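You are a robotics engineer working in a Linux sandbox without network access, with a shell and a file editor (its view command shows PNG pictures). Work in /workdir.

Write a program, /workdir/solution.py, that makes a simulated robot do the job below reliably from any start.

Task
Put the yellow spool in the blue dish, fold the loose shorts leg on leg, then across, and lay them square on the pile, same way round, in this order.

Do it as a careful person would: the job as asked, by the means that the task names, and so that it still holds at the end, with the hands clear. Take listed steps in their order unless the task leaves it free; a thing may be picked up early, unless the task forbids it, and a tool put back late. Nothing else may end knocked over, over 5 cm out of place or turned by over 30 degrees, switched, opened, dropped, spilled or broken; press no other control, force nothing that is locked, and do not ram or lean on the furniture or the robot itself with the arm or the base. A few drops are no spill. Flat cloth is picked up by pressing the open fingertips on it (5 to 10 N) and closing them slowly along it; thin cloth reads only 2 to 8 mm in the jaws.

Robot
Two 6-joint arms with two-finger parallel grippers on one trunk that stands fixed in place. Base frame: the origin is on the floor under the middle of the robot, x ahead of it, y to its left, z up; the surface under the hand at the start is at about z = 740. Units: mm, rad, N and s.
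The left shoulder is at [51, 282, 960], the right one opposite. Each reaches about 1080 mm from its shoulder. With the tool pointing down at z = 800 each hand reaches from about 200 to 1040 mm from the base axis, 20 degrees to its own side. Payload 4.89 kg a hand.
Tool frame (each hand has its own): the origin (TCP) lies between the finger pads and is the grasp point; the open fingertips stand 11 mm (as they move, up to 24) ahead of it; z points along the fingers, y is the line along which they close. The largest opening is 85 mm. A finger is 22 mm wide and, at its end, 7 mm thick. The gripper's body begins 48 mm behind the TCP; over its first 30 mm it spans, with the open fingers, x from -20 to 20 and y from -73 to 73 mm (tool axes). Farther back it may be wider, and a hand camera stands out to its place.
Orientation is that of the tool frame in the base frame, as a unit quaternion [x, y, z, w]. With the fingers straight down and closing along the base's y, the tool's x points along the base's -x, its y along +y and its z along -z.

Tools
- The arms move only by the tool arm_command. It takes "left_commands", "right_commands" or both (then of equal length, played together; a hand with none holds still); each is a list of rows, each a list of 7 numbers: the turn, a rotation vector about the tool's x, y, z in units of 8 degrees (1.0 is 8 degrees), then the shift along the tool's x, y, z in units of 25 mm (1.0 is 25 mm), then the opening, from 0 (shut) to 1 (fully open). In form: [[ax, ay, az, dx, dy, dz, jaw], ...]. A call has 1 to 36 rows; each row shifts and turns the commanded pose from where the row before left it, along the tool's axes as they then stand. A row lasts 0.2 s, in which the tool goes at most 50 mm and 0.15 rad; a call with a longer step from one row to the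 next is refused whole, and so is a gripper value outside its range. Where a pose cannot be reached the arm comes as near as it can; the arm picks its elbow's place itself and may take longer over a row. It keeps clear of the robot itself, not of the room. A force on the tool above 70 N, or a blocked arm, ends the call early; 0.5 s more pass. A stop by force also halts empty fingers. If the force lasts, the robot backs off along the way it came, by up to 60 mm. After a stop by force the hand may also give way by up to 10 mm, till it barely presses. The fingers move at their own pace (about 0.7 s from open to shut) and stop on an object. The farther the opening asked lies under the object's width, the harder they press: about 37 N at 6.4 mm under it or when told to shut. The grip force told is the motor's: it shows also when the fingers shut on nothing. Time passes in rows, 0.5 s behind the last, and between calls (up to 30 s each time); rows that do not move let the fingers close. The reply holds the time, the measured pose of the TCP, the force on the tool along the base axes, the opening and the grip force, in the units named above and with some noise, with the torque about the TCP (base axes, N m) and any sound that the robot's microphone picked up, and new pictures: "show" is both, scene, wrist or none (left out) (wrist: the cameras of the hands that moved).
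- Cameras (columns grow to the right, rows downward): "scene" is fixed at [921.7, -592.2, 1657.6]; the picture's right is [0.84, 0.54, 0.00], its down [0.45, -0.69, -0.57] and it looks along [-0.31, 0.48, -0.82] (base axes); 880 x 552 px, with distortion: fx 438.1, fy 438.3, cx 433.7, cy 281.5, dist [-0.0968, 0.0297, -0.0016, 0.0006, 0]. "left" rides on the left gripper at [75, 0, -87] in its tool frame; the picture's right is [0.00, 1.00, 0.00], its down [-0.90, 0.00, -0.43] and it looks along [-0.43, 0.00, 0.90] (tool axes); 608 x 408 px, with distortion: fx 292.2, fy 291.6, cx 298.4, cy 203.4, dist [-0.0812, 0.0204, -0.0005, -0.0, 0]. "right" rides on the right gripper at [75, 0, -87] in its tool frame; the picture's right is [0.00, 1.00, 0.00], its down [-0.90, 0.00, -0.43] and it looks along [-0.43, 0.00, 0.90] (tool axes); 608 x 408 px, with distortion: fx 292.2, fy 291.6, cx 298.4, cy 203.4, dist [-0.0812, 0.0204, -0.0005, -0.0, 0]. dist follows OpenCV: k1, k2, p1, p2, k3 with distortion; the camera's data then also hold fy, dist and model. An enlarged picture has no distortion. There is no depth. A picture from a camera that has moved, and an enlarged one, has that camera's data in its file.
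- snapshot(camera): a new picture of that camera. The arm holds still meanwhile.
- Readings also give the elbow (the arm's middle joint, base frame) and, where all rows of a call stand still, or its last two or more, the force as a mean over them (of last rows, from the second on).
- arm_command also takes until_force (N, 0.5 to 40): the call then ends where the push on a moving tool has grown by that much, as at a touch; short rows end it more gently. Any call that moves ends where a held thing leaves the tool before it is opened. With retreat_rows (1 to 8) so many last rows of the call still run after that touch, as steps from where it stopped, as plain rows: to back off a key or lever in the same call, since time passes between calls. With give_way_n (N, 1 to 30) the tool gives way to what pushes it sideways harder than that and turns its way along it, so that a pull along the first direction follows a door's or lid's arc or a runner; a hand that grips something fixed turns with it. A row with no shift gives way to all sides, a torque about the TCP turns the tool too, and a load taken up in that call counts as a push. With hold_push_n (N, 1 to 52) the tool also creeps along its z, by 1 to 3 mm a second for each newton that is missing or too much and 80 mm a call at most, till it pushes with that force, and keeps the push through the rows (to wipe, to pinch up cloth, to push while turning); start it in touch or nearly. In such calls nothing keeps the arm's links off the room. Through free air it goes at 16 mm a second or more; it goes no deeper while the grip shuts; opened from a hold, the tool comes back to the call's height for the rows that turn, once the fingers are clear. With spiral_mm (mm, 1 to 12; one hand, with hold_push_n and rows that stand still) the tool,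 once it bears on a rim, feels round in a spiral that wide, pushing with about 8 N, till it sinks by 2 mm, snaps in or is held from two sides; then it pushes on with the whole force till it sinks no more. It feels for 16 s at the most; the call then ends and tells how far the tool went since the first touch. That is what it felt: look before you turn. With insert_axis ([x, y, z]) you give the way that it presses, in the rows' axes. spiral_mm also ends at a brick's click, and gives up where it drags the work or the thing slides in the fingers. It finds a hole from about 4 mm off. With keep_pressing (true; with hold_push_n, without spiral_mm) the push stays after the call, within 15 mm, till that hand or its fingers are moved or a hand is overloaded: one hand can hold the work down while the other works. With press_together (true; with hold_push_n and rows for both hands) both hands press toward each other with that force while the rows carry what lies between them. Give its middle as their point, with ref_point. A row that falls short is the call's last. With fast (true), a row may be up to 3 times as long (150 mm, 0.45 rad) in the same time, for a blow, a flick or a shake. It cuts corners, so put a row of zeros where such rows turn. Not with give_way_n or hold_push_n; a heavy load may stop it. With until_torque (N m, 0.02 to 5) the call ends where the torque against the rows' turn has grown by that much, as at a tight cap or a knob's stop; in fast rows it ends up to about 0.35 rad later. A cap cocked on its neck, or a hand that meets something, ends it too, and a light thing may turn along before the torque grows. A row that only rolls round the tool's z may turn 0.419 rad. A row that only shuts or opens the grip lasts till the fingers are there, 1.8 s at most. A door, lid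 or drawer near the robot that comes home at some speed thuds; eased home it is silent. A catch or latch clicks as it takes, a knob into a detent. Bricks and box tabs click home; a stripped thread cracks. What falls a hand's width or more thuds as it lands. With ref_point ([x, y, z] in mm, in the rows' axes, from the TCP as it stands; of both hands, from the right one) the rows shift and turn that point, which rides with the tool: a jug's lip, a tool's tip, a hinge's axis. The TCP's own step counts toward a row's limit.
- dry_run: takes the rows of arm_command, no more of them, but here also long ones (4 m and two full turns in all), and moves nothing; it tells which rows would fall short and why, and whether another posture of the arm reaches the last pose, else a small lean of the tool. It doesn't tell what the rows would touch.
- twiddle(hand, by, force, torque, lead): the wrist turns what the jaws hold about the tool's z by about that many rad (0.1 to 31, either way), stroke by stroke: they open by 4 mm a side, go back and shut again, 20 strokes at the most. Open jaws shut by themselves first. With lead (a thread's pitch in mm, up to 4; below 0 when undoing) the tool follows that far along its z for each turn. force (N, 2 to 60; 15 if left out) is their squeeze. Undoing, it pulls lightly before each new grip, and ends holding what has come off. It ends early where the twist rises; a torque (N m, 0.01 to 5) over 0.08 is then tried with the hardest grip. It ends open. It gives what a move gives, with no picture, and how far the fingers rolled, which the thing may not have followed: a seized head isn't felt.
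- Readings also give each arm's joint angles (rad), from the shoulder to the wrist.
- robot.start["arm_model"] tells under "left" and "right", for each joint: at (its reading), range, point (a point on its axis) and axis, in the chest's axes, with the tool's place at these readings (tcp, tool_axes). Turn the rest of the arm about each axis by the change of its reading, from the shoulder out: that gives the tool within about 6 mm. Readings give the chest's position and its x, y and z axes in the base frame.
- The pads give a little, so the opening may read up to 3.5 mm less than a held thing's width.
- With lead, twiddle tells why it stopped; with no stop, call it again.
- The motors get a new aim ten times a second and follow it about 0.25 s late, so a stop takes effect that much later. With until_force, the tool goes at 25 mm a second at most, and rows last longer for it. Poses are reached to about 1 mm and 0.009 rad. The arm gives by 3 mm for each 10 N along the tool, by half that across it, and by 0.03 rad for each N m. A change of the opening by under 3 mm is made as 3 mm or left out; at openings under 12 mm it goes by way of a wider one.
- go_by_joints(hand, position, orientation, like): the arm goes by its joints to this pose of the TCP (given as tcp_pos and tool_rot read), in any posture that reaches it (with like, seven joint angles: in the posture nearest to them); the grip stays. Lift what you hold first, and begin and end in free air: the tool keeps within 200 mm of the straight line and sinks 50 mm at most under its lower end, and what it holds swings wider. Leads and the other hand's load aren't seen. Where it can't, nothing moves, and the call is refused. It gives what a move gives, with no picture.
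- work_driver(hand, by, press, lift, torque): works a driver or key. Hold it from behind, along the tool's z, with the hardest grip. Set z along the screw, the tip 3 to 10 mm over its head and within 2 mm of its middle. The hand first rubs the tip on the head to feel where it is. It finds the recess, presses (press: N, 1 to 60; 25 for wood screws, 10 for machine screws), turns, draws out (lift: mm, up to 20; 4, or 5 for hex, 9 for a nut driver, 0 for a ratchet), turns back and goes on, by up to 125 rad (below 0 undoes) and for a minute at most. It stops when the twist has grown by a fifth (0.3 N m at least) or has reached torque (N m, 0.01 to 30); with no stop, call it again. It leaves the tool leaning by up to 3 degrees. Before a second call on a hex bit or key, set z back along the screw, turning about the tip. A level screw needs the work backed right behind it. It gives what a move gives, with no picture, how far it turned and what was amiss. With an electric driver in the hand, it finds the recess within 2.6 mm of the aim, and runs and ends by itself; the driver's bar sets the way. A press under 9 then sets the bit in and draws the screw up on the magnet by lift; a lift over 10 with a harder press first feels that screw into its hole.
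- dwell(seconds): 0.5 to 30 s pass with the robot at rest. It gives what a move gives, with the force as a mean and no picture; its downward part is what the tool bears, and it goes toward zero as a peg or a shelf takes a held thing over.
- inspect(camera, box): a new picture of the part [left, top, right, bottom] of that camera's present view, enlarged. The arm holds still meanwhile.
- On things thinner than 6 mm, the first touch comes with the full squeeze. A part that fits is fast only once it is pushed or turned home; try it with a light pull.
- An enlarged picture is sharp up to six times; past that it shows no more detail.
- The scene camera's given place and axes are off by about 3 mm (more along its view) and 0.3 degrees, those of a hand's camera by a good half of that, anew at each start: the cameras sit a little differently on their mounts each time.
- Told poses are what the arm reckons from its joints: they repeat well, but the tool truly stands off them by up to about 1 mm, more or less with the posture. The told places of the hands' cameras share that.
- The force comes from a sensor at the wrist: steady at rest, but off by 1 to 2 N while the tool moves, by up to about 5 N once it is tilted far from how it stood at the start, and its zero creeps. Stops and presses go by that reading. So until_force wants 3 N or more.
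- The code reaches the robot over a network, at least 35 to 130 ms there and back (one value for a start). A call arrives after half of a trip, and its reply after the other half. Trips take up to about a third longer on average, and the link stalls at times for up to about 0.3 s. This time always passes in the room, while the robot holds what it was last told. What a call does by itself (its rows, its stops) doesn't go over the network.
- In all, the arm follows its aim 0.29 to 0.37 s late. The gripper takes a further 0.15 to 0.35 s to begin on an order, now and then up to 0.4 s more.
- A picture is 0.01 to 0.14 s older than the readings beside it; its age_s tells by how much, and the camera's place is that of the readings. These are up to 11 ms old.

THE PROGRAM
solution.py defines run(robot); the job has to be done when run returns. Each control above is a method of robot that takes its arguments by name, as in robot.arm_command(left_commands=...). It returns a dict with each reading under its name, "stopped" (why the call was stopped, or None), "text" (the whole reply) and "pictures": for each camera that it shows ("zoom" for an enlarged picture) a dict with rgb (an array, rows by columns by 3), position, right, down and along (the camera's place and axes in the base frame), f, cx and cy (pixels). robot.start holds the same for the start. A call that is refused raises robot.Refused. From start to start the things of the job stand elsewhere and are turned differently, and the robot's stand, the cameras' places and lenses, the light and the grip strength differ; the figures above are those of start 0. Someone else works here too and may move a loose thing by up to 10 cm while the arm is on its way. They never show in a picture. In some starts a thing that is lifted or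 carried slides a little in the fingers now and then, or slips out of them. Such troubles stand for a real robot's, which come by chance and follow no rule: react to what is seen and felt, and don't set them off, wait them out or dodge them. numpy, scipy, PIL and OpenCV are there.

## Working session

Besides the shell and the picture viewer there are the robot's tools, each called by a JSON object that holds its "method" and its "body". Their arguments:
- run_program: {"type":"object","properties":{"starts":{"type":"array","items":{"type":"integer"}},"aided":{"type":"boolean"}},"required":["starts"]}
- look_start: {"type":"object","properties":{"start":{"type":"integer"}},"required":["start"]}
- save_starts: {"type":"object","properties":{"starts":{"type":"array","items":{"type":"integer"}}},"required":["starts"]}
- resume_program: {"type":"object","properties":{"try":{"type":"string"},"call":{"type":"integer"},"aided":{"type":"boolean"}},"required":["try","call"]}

Start 0 reads:
clock: 0.0
left_tcp_pos: [605.1, 251.2, 1023.0]
left_tool_rot: [0.0, 1.0, 0.0, 0.0]
left_wrist_force: [0.0, 0.0, 0.0]
left_wrist_torque: [0.0, 0.0, 0.0]
left_finger_gap: 85.3
left_gripper_force: 0.2
left_joint angles: [0.063, 0.187, 0.0, 1.674, 1.862, 1.571, 0.063]
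left_elbow: [138.9, 408.0, 1378.0]
right_tcp_pos: [507.2, -238.5, 1099.6]
right_tool_rot: [0.001, 1.0, 0.0, 0.0]
right_wrist_force: [0.0, 0.0, 0.0]
right_wrist_torque: [0.0, 0.0, 0.0]
right_finger_gap: 85.3
right_gripper_force: 0.0
right_joint angles: [0.105, -0.061, 0.0, 1.74, 1.679, 1.569, 0.105]
right_elbow: [33.9, -416.0, 1383.9]
chest position: [-0.1, 0.1, 960.1]
chest axes: [[1.0, -0.0002, 0.0], [0.0002, 1.0, 0.0], [0.0, 0.0, 1.0]]
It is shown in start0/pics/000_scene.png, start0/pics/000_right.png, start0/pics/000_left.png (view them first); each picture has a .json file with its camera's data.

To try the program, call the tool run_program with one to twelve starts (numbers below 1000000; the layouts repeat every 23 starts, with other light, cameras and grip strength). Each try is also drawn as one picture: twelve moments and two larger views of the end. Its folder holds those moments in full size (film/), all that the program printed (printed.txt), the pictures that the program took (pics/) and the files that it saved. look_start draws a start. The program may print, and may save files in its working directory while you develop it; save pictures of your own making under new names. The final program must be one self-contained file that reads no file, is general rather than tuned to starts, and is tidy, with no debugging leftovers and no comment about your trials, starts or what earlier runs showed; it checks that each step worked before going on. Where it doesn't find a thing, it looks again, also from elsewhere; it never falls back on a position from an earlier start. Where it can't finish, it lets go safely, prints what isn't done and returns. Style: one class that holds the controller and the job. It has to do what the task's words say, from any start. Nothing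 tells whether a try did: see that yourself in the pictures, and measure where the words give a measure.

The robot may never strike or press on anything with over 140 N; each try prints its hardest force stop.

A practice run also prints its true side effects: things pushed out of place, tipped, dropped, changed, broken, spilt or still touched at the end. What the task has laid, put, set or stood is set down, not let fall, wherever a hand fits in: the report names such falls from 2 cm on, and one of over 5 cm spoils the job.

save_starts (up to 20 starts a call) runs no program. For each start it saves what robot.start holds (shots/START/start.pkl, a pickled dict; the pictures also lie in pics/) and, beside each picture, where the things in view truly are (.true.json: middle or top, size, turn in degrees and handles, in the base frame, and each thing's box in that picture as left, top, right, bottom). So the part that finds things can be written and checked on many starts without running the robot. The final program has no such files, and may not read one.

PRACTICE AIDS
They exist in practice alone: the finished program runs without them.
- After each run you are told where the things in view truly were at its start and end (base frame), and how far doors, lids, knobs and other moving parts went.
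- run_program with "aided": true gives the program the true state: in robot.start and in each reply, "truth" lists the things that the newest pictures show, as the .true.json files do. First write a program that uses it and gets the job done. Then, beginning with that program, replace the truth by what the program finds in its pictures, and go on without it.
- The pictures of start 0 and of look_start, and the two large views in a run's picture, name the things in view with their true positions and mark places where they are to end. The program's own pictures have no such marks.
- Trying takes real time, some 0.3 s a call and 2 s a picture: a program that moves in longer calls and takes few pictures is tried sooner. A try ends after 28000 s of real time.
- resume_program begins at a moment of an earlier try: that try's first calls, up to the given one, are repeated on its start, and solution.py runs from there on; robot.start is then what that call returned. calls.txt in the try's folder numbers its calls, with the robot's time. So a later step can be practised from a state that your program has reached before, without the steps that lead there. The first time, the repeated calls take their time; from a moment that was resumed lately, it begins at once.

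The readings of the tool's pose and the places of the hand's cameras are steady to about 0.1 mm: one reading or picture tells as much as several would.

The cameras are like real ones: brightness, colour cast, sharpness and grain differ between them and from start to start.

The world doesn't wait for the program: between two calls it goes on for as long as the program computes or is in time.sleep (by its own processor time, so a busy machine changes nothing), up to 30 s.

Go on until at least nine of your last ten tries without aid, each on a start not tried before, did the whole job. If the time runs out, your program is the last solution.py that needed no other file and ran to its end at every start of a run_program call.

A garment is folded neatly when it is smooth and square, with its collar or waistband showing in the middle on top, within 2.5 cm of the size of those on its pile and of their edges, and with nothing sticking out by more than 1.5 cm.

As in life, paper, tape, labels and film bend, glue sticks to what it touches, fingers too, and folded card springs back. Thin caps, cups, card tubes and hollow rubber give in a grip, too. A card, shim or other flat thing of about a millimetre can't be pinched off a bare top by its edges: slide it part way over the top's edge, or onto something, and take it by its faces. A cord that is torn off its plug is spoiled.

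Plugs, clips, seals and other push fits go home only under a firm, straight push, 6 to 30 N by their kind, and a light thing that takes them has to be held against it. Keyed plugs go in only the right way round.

```bash
cd /workdir; ls -laR . | head -50; cat start0/pics/*.json; nproc; free -g; python3 -c "import cv2, scipy, numpy; print(cv2.__version__, scipy.__version__, numpy.__version__)"; pip list 2>/dev/null | head -50
```

```text
.:
total 16
drwxr-xr-x  4 agent agent 4096 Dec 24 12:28 .
drwxr-xr-x 22 root  root  4096 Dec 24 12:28 ..
drwxr-xr-x  2 agent agent 4096 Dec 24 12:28 pics
drwxr-xr-x  3 agent agent 4096 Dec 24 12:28 start0

./pics:
total 8
drwxr-xr-x 2 agent agent 4096 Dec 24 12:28 .
drwxr-xr-x 4 agent agent 4096 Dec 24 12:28 ..

./start0:
total 12
drwxr-xr-x 3 agent agent 4096 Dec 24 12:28 .
drwxr-xr-x 4 agent agent 4096 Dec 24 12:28 ..
drwxr-xr-x 2 agent agent 4096 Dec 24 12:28 pics

./start0/pics:
total 1216
drwxr-xr-x 2 agent agent   4096 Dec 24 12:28 .
drwxr-xr-x 3 agent agent   4096 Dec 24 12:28 ..
-rw-r--r-- 1 agent agent    271 Jan  1  1970 000_left.json
-rw-r--r-- 1 agent agent 248652 Jan  1  1970 000_left.png
-rw-r--r-- 1 agent agent    269 Jan  1  1970 000_right.json
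-rw-r--r-- 1 agent agent 334729 Jan  1  1970 000_right.png
-rw-r--r-- 1 agent agent    275 Jan  1  1970 000_scene.json
-rw-r--r-- 1 agent agent 636259 Jan  1  1970 000_scene.png
{"position": [529.9, 250.6, 1110.1], "right": [-0.0005, 1.0, -0.0005], "down": [0.9025, 0.0006, 0.4307], "along": [0.4307, -0.0003, -0.9025], "f": 292.2, "cx": 298.4, "cy": 203.4, "fy": 291.6, "dist": [-0.0812, 0.0204, -0.0005, -0.0, 0], "model": "radial", "age_s": 0.04}{"position": [432.3, -238.5, 1186.9], "right": [0.0008, 1.0, 0.0007], "down": [0.903, -0.0009, 0.4296], "along": [0.4296, 0.0003, -0.903], "f": 292.2, "cx": 298.4, "cy": 203.4, "fy": 291.6, "dist": [-0.0812, 0.0204, -0.0005, -0.0, 0], "model": "radial", "age_s": 0.028}{"position": [921.7, -592.2, 1657.6], "right": [0.8392, 0.5439, 0.0], "down": [0.4454, -0.6872, -0.5739], "along": [-0.3121, 0.4816, -0.8189], "f": 438.1, "cx": 433.7, "cy": 281.5, "fy": 438.3, "dist": [-0.0968, 0.0297, -0.0016, 0.0006, 0], "model": "radial", "age_s": 0.032}2
               total        used        free      shared  buff/cache   available
Mem:               3           0           3           0           0           3
Swap:              0           0           0
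4.12.0 1.16.1 2.3.5
```

View /workdir/start0/pics/000_scene.png

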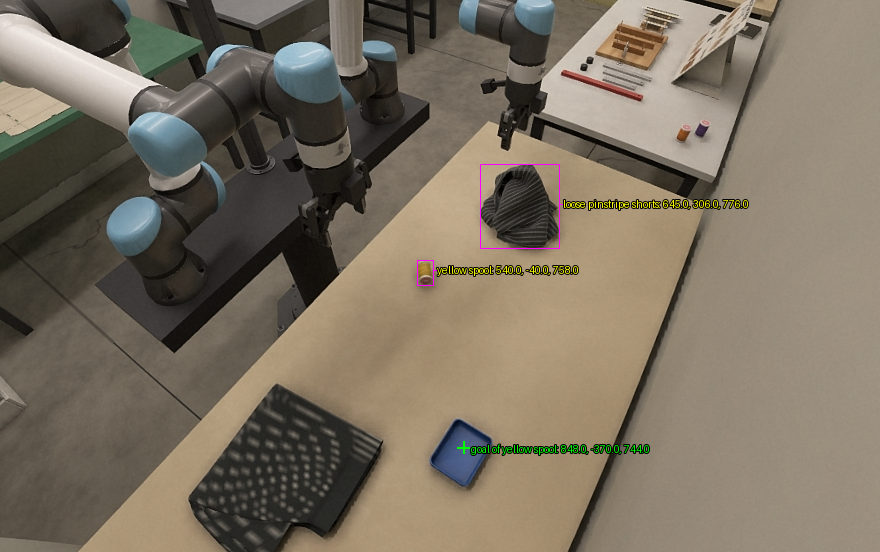

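View /workdir/start0/pics/000_left.png

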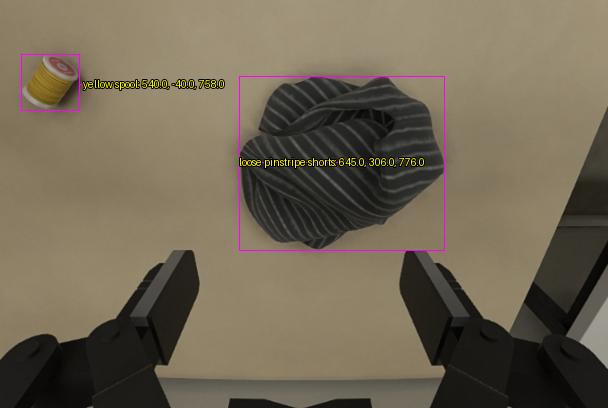

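View /workdir/start0/pics/000_right.png

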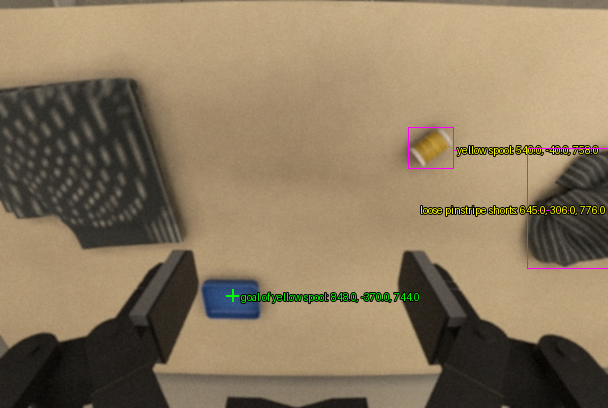

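{"method": "save_starts", "body": {"starts": [0,1,2,3,4,5,6,7,8,9,10,11,12,13,14,15,16,17,18,19]}}

```text
shots/0: start.pkl, pics/000_scene.true.json, pics/000_right.true.json, pics/000_left.true.json
shots/1: start.pkl, pics/000_scene.true.json, pics/000_right.true.json, pics/000_left.true.json
shots/2: start.pkl, pics/000_scene.true.json, pics/000_right.true.json, pics/000_left.true.json
shots/3: start.pkl, pics/000_scene.true.json, pics/000_right.true.json, pics/000_left.true.json
shots/4: start.pkl, pics/000_scene.true.json, pics/000_right.true.json, pics/000_left.true.json
shots/5: start.pkl, pics/000_scene.true.json, pics/000_right.true.json, pics/000_left.true.json
shots/6: start.pkl, pics/000_scene.true.json, pics/000_right.true.json, pics/000_left.true.json
shots/7: start.pkl, pics/000_scene.true.json, pics/000_right.true.json, pics/000_left.true.json
shots/8: start.pkl, pics/000_scene.true.json, pics/000_right.true.json, pics/000_left.true.json
shots/9: start.pkl, pics/000_scene.true.json, pics/000_right.true.json, pics/000_left.true.json
shots/10: start.pkl, pics/000_scene.true.json, pics/000_right.true.json, pics/000_left.true.json
shots/11: start.pkl, pics/000_scene.true.json, pics/000_right.true.json, pics/000_left.true.json
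shots/12: start.pkl, pics/000_scene.true.json, pics/000_right.true.json, pics/000_left.true.json
shots/13: start.pkl, pics/000_scene.true.json, pics/000_right.true.json, pics/000_left.true.json
shots/14: start.pkl, pics/000_scene.true.json, pics/000_right.true.json, pics/000_left.true.json
shots/15: start.pkl, pics/000_scene.true.json, pics/000_right.true.json, pics/000_left.true.json
shots/16: start.pkl, pics/000_scene.true.json, pics/000_right.true.json, pics/000_left.true.json
shots/17: start.pkl, pics/000_scene.true.json, pics/000_right.true.json, pics/000_left.true.json
shots/18: start.pkl, pics/000_scene.true.json, pics/000_right.true.json, pics/000_left.true.json
shots/19: start.pkl, pics/000_scene.true.json, pics/000_right.true.json, pics/000_left.true.json
```

{"method": "save_starts", "body": {"starts": [20,21,22]}}

```text
shots/20: start.pkl, pics/000_scene.true.json, pics/000_right.true.json, pics/000_left.true.json
shots/21: start.pkl, pics/000_scene.true.json, pics/000_right.true.json, pics/000_left.true.json
shots/22: start.pkl, pics/000_scene.true.json, pics/000_right.true.json, pics/000_left.true.json
```

```bash
cd /workdir; mkdir -p v; python3 -c "
import cv2, numpy as np
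for k in range(4):
    ims=[]
    for i in range(6*k,6*k+6):
        if i>22: ims.append(np.zeros_like(ims[0])); continue
        im=cv2.imread(f'shots/{i}/pics/000_scene.png'); im=cv2.resize(im,(880,552)); cv2.putText(im,str(i),(10,40),0,1.3,(0,0,255),3); ims.append(im)
    cv2.imwrite(f'v/sheet{k}.jpg',np.vstack([np.hstack(ims[j:j+2]) for j in (0,2,4)]))
"
```

```text
(no output)
```

View /workdir/v/sheet0.jpg

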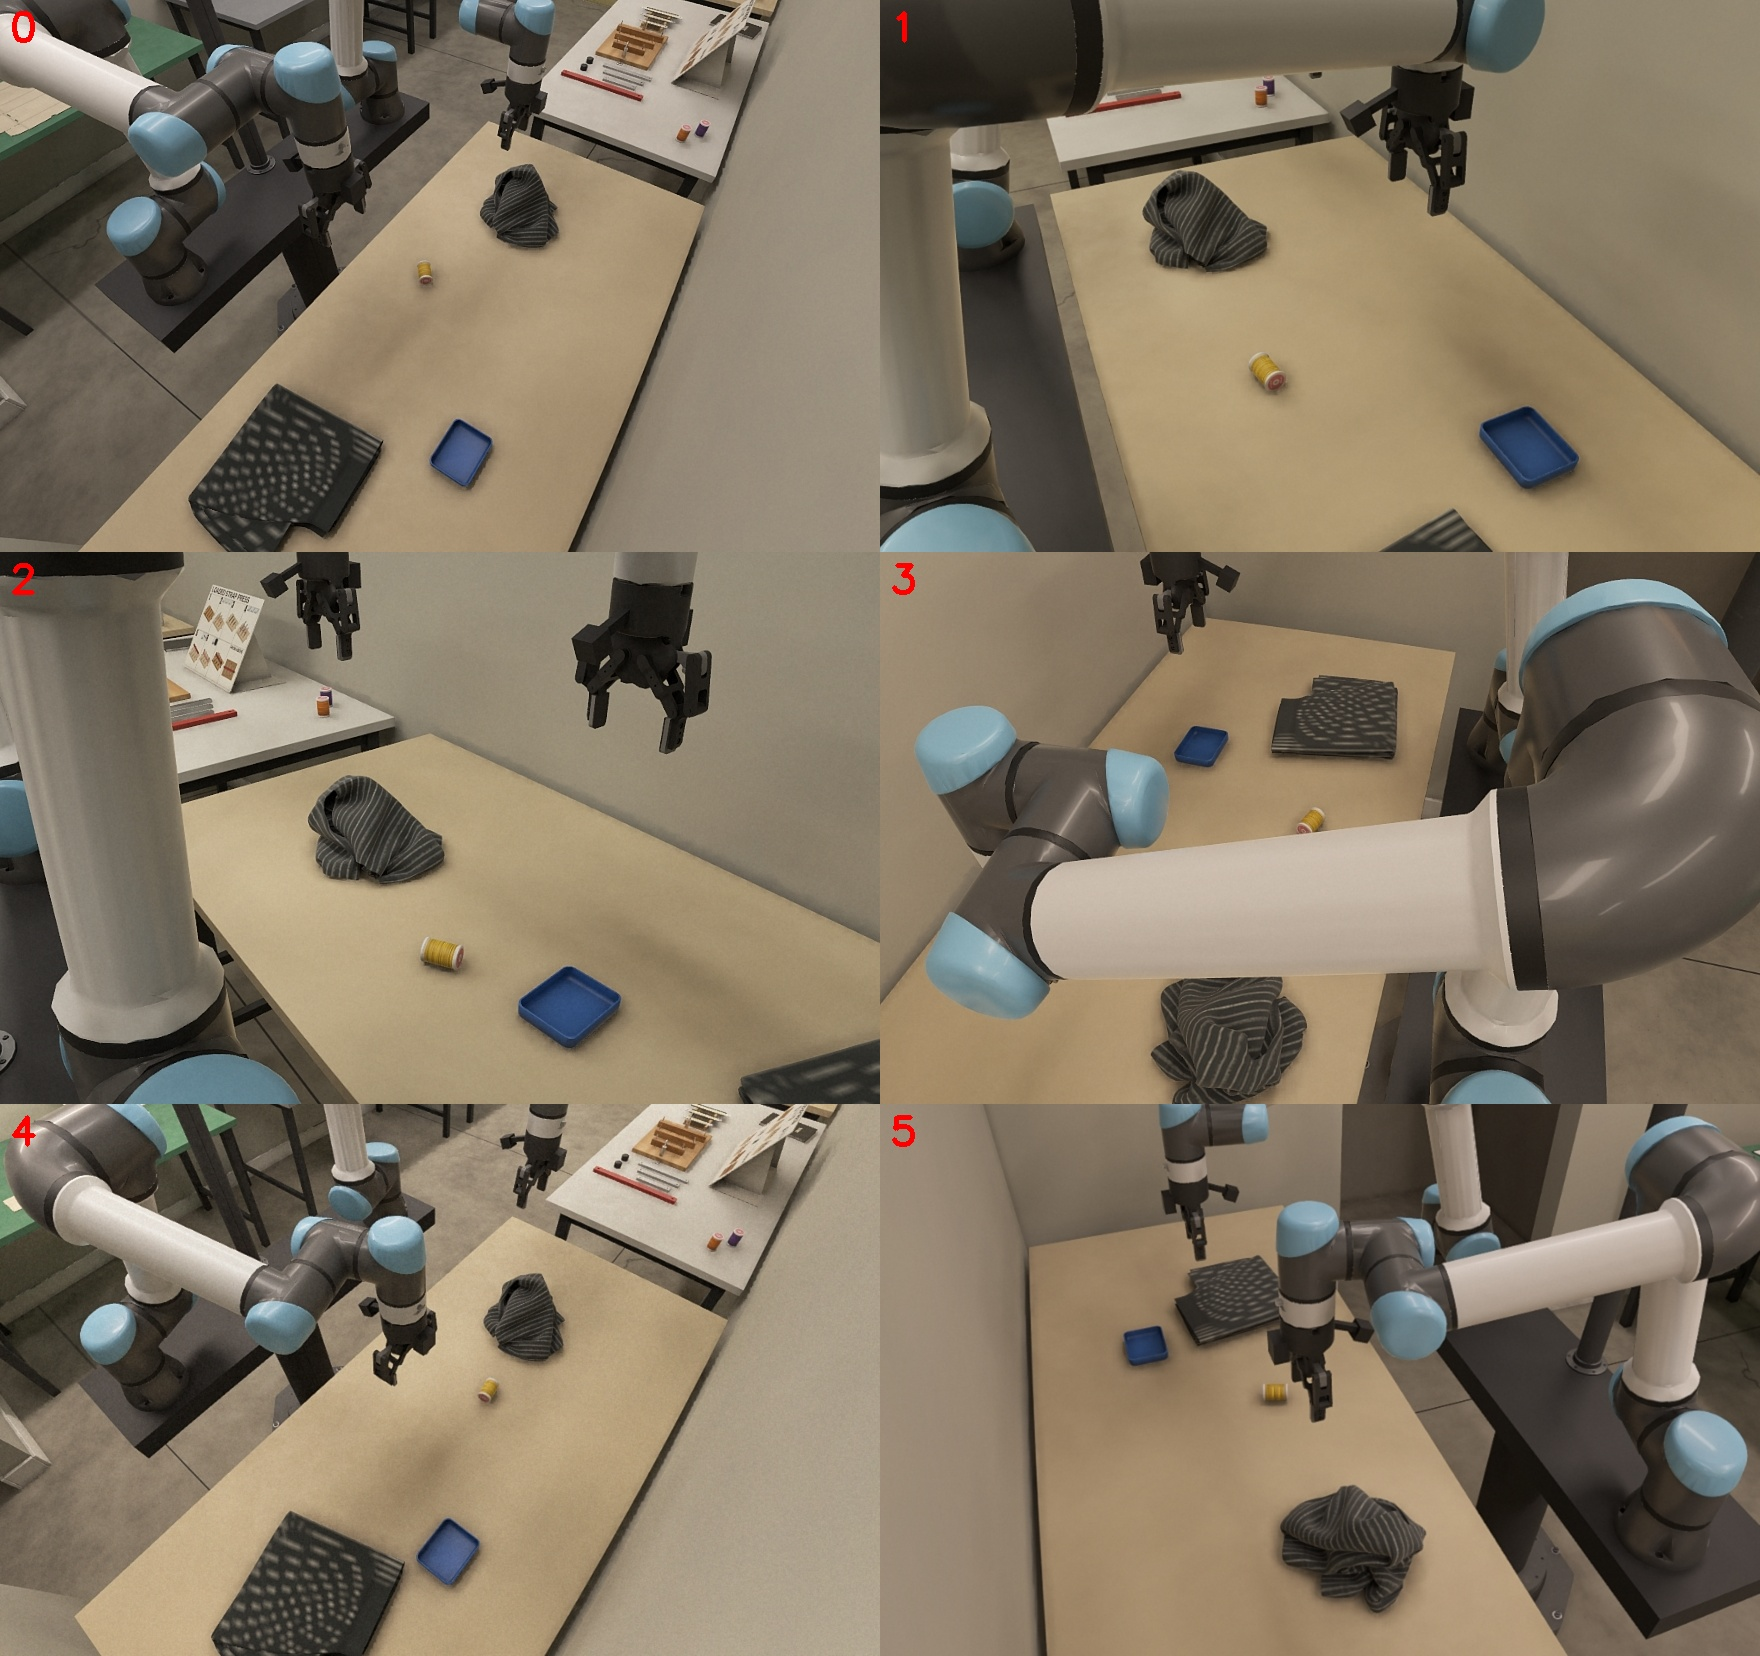

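View /workdir/v/sheet1.jpg

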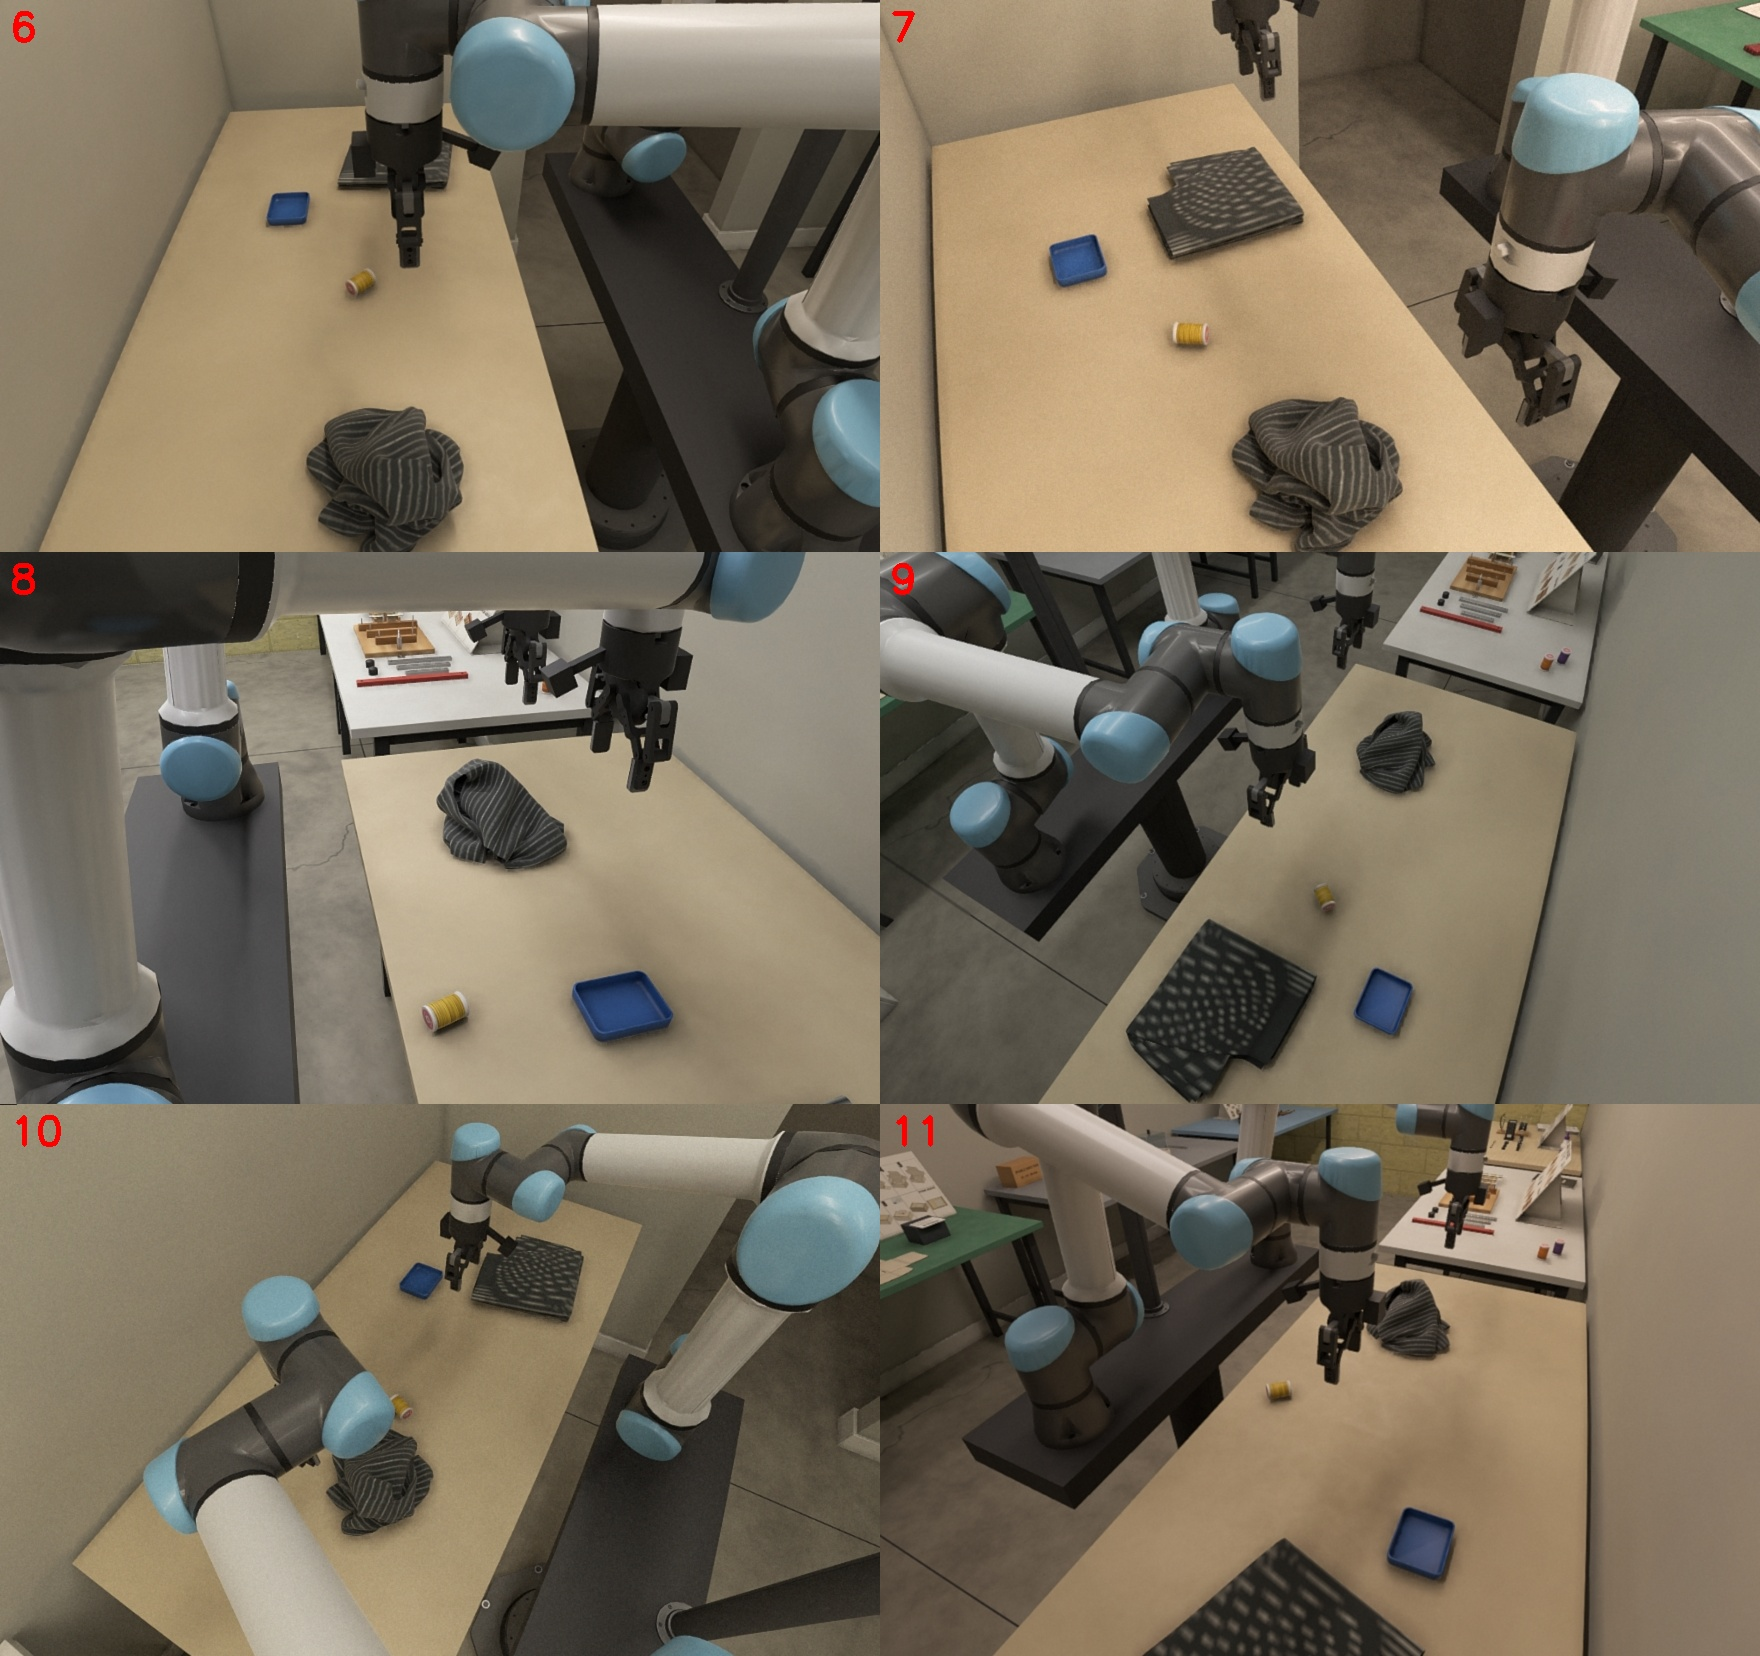

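View /workdir/v/sheet2.jpg

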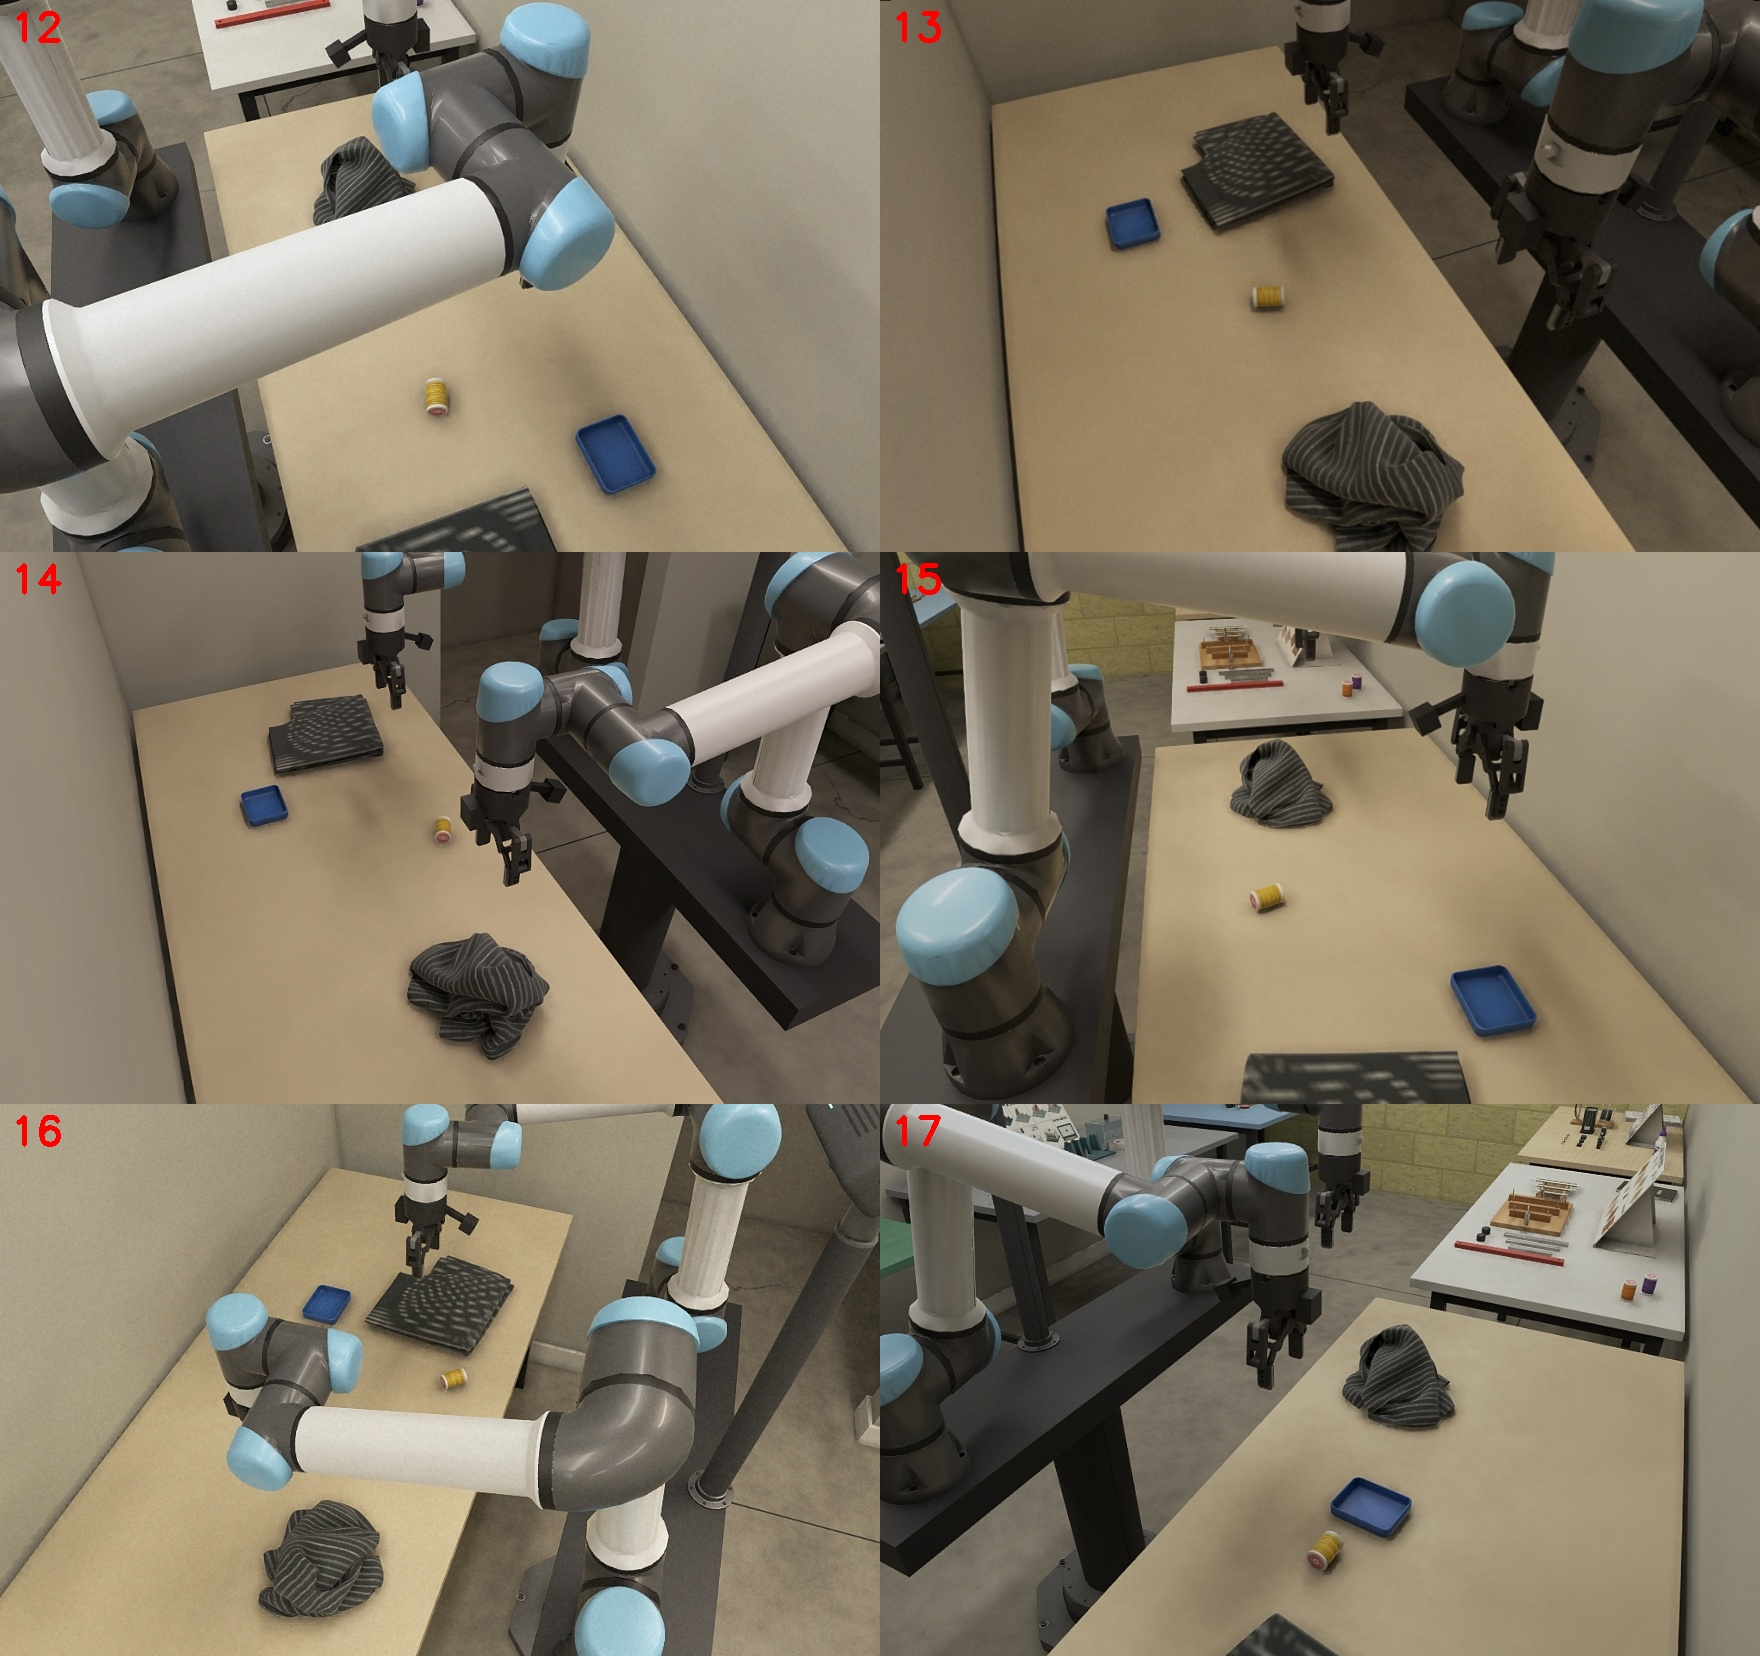

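View /workdir/v/sheet3.jpg

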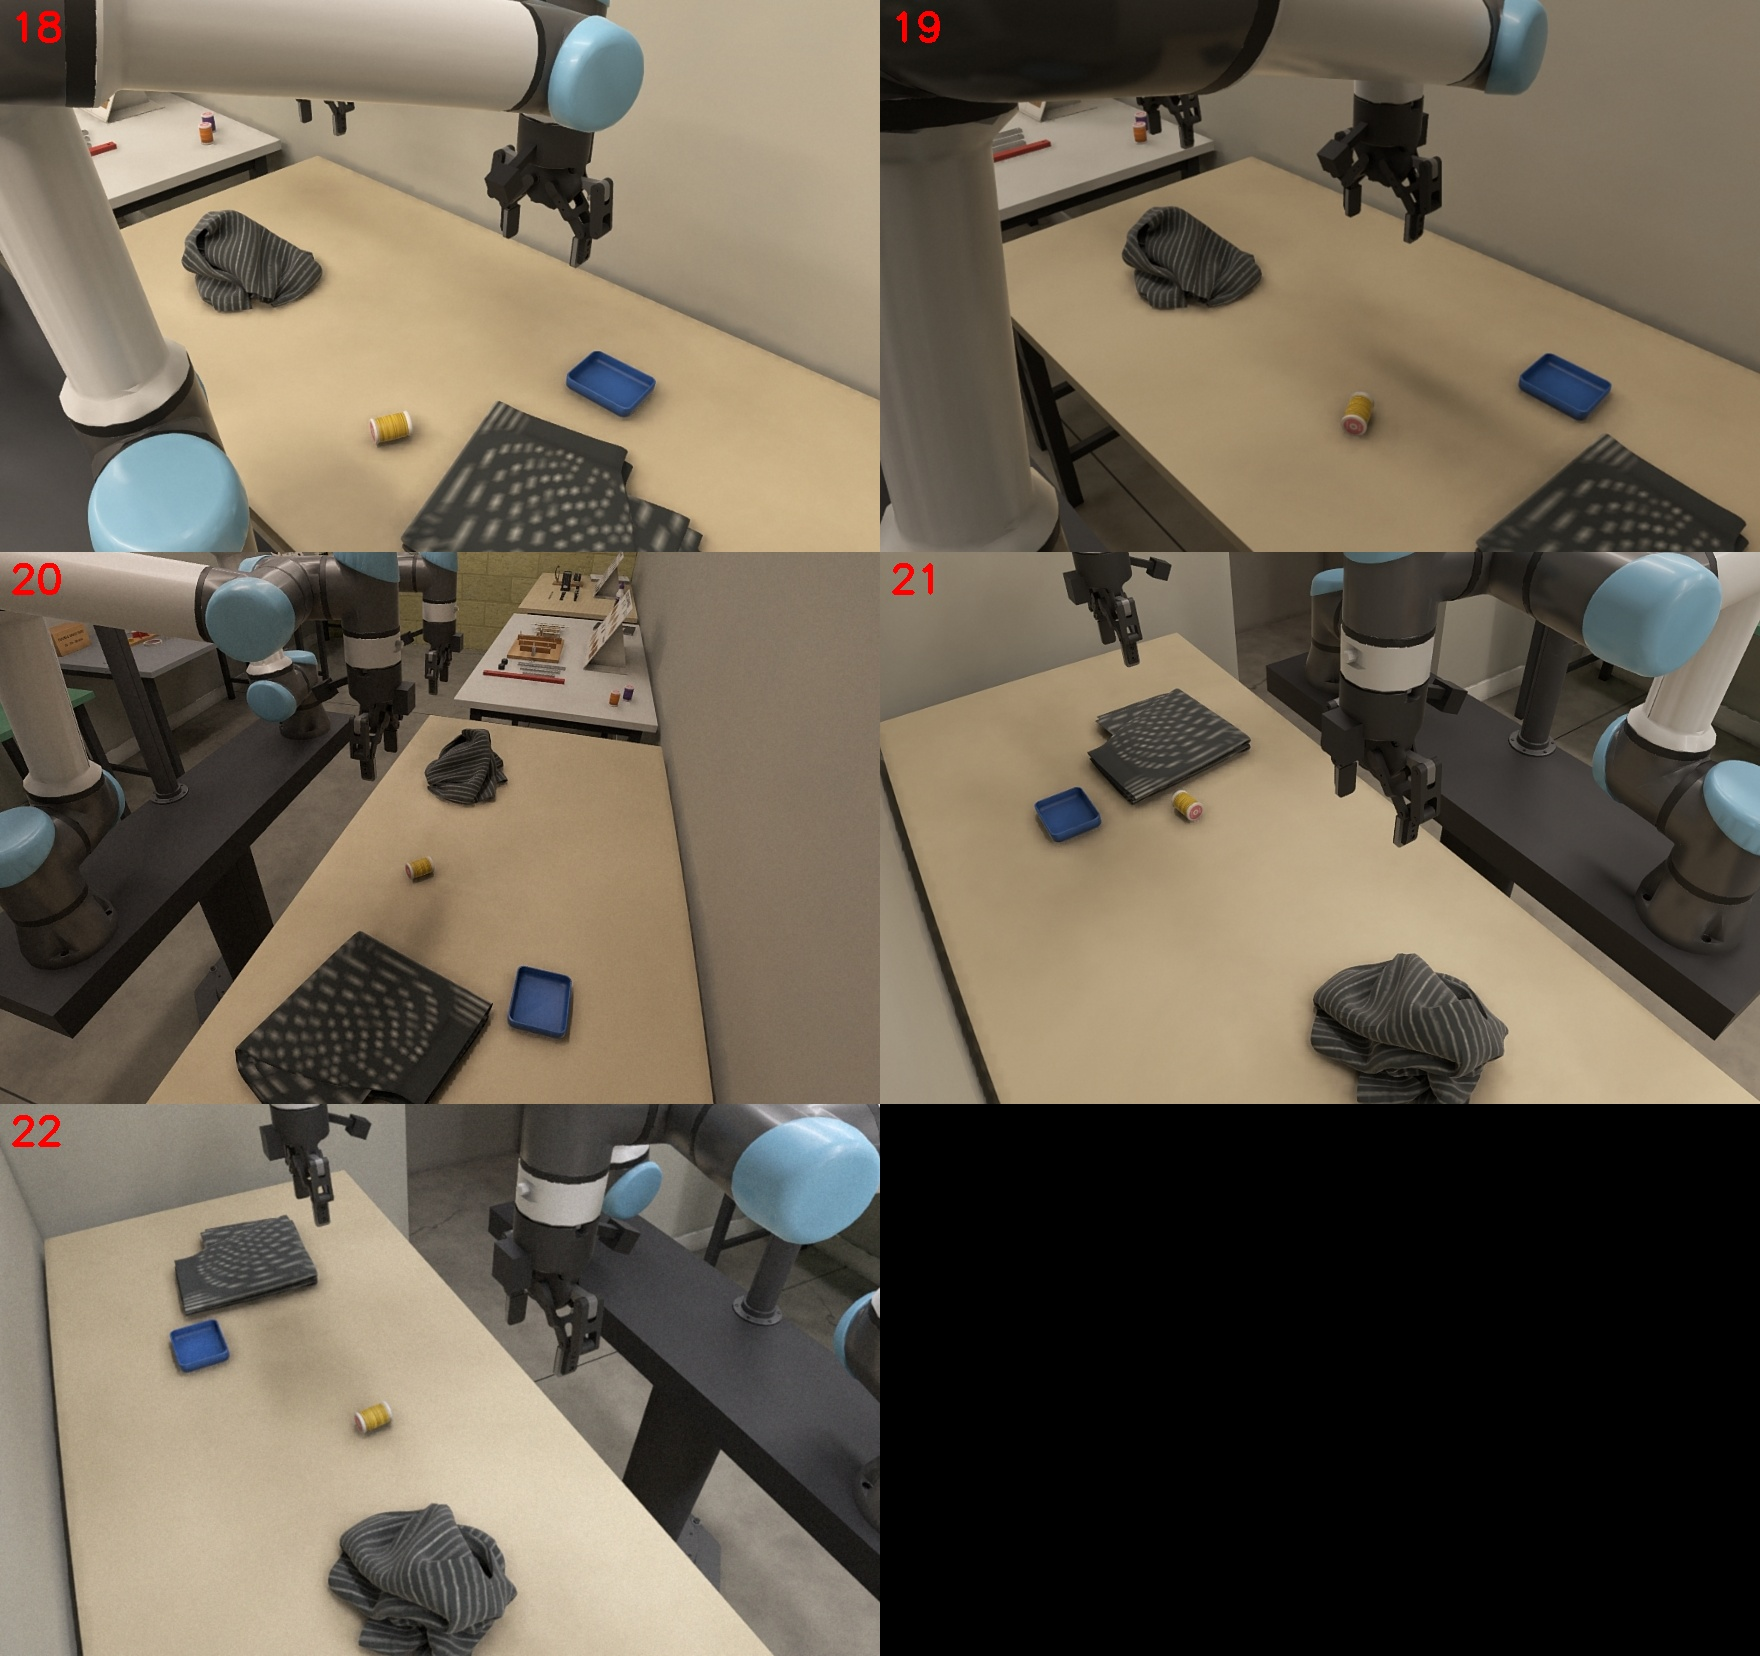

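```bash
cd /workdir; cat > lib.py <<'EOF'
import time, pickle, math
import numpy as np, cv2
from scipy.spatial.transform import Rotation as Rot
DOWN = np.diag([-1.0, 1.0, -1.0])
HANDS = ("left", "right")
def rz(a): return Rot.from_euler("z", a, degrees=True).as_matrix()
def ry(a): return Rot.from_euler("y", a, degrees=True).as_matrix()
def rx(a): return Rot.from_euler("x", a, degrees=True).as_matrix()
def down(yaw=0.0, pitch=0.0, roll=0.0):
    "pitch>0: fingers lean back toward the camera side; roll about the yawed x"
    return rz(yaw) @ ry(pitch) @ rx(roll) @ DOWN
class Ctl:
    def __init__(s, robot):
        s.r = robot; s.st = robot.start
        s.jaw = {h: (1.0 if s.st[h+"_finger_gap"] > 80 else (0.0 if s.st[h+"_gripper_force"]>5 else s.st[h+"_finger_gap"]/85)) for h in HANDS}
        s.t0 = time.time(); s.n = 0
    def pos(s, h): return np.array(s.st[h+"_tcp_pos"], float)
    def rot(s, h): return Rot.from_quat(s.st[h+"_tool_rot"]).as_matrix()
    def force(s, h): return np.array(s.st[h+"_wrist_force"], float)
    def gap(s, h): return s.st[h+"_finger_gap"]
    def log(s, *a): print(f"[{time.time()-s.t0:6.0f}s sim {s.st['clock']:6.1f}]", *a, flush=True)
    def rows(s, h, poses):
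        p, R = s.pos(h), s.rot(h); out = []
        for q, Q, j in poses:
            w = Rot.from_matrix(R.T @ Q).as_rotvec(); d = R.T @ (q - p)
            out.append([*(np.degrees(w)/8), *(d/25), float(j)]); p, R = q, Q
        return [[float(v) for v in r] for r in out]
    def play(s, tracks, **kw):
        n = len(next(iter(tracks.values())))
        for i in range(0, n, 36):
            args = {h+"_commands": s.rows(h, t[i:i+36]) if i == 0 else s.rows2(h, t[i-1:i+36]) for h, t in tracks.items()}
            s.st = s.r.arm_command(**args, **kw)
            if s.st["stopped"]: break
        for h, t in tracks.items(): s.jaw[h] = t[-1][2]
        return s.st
    def rows2(s, h, poses):
        p, R, _ = poses[0]; out = []
        for q, Q, j in poses[1:]:
            w = Rot.from_matrix(R.T @ Q).as_rotvec(); d = R.T @ (q - p)
            out.append([*(np.degrees(w)/8), *(d/25), float(j)]); p, R = q, Q
        return [[float(v) for v in r] for r in out]
    def path(s, legs, step=45.0, turn=0.14, **kw):
        "legs: list of {hand:(pos,rot,jaw), 'step':..}; None keeps"
        hands = [h for h in HANDS if any(h in l for l in legs)]
        cur = {h: (s.pos(h), s.rot(h), s.jaw[h]) for h in hands}
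        tr = {h: [] for h in hands}
        for l in legs:
            goal = {}
            n = l.get("n", 1)
            for h in hands:
                g = list(l.get(h, ())) + [None]*3
                goal[h] = (cur[h][0] if g[0] is None else np.array(g[0], float), cur[h][1] if g[1] is None else g[1], cur[h][2] if g[2] is None else g[2])
                a = np.linalg.norm(Rot.from_matrix(cur[h][1].T @ goal[h][1]).as_rotvec())
                n = max(n, math.ceil(np.linalg.norm(goal[h][0]-cur[h][0])/l.get("step", step)), math.ceil(a/l.get("turn", turn)))
            for h in hands:
                w = Rot.from_matrix(cur[h][1].T @ goal[h][1]).as_rotvec()
                for k in range(1, n+1):
                    t = k/n
                    tr[h].append((cur[h][0]+t*(goal[h][0]-cur[h][0]), cur[h][1] @ Rot.from_rotvec(w*t).as_matrix(), cur[h][2]+t*(goal[h][2]-cur[h][2])))
            cur = goal
        s.play(tr, **kw)
        s.log("move", {h: (np.round(s.pos(h)).tolist(), "err", round(float(np.linalg.norm(s.pos(h)-cur[h][0])), 1), "gap", s.gap(h), "F", s.force(h).tolist()) for h in hands}, s.st["stopped"] or "")
        return s.st
    def go(s, step=45.0, **kw):
        leg = {h: kw.pop(h) for h in HANDS if h in kw}
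        if "n" in kw: leg["n"] = kw.pop("n")
        return s.path([leg], step, **kw)
    def snap(s, cam, name=None, box=None):
        r = s.r.snapshot(camera=cam) if box is None else s.r.inspect(camera=cam, box=box)
        p = r["pictures"].get(cam) if box is None else r["pictures"]["zoom"]
        s.n += 1
        name = name or f"{s.n:02d}_{cam}"
        pickle.dump({"pic": p, "truth": r.get("truth"), "st": {k: v for k, v in r.items() if k != "pictures"}}, open(f"s_{name}.pkl", "wb"))
        cv2.imwrite(f"s_{name}.png", p["rgb"][..., ::-1])
        s.last = r
        return p
    def truth(s):
        t = s.last.get("truth")
        if isinstance(t, dict): t = t.get("things", t)
        return t
EOF
cat > solution.py <<'EOF'
import sys, os
sys.path.insert(0, "/workdir")
from lib import *
def run(robot):
    c = Ctl(robot)
    print(os.getcwd(), robot.start.get("truth"))
    c.go(left=([620, 250, 1250], down(0, 25)), right=([620, -400, 1250], down(0, 25)))
    print(c.st["text"])
    c.snap("left"); c.snap("right"); c.log("snaps"); print(c.truth())
    c.go(left=([660, 300, 1050], down(0, 20)), right=([640, -560, 1050], down(0, 20)))
    c.snap("left"); c.snap("right")
    c.snap("left", box=[150, 0, 450, 250]); c.snap("right", box=[120, 0, 500, 280]); c.log("zoom")
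    print(c.last["text"])
    c.go(left=([660, 20, 950], down(90, 0)), right=([620, -300, 900], down(-90, 0)))
    c.snap("left"); c.snap("right")
    c.snap("left", box=[150, 50, 450, 260]); c.snap("right", box=[120, 0, 500, 280]); c.log("zoom")
EOF
```

```text
(no output)
```

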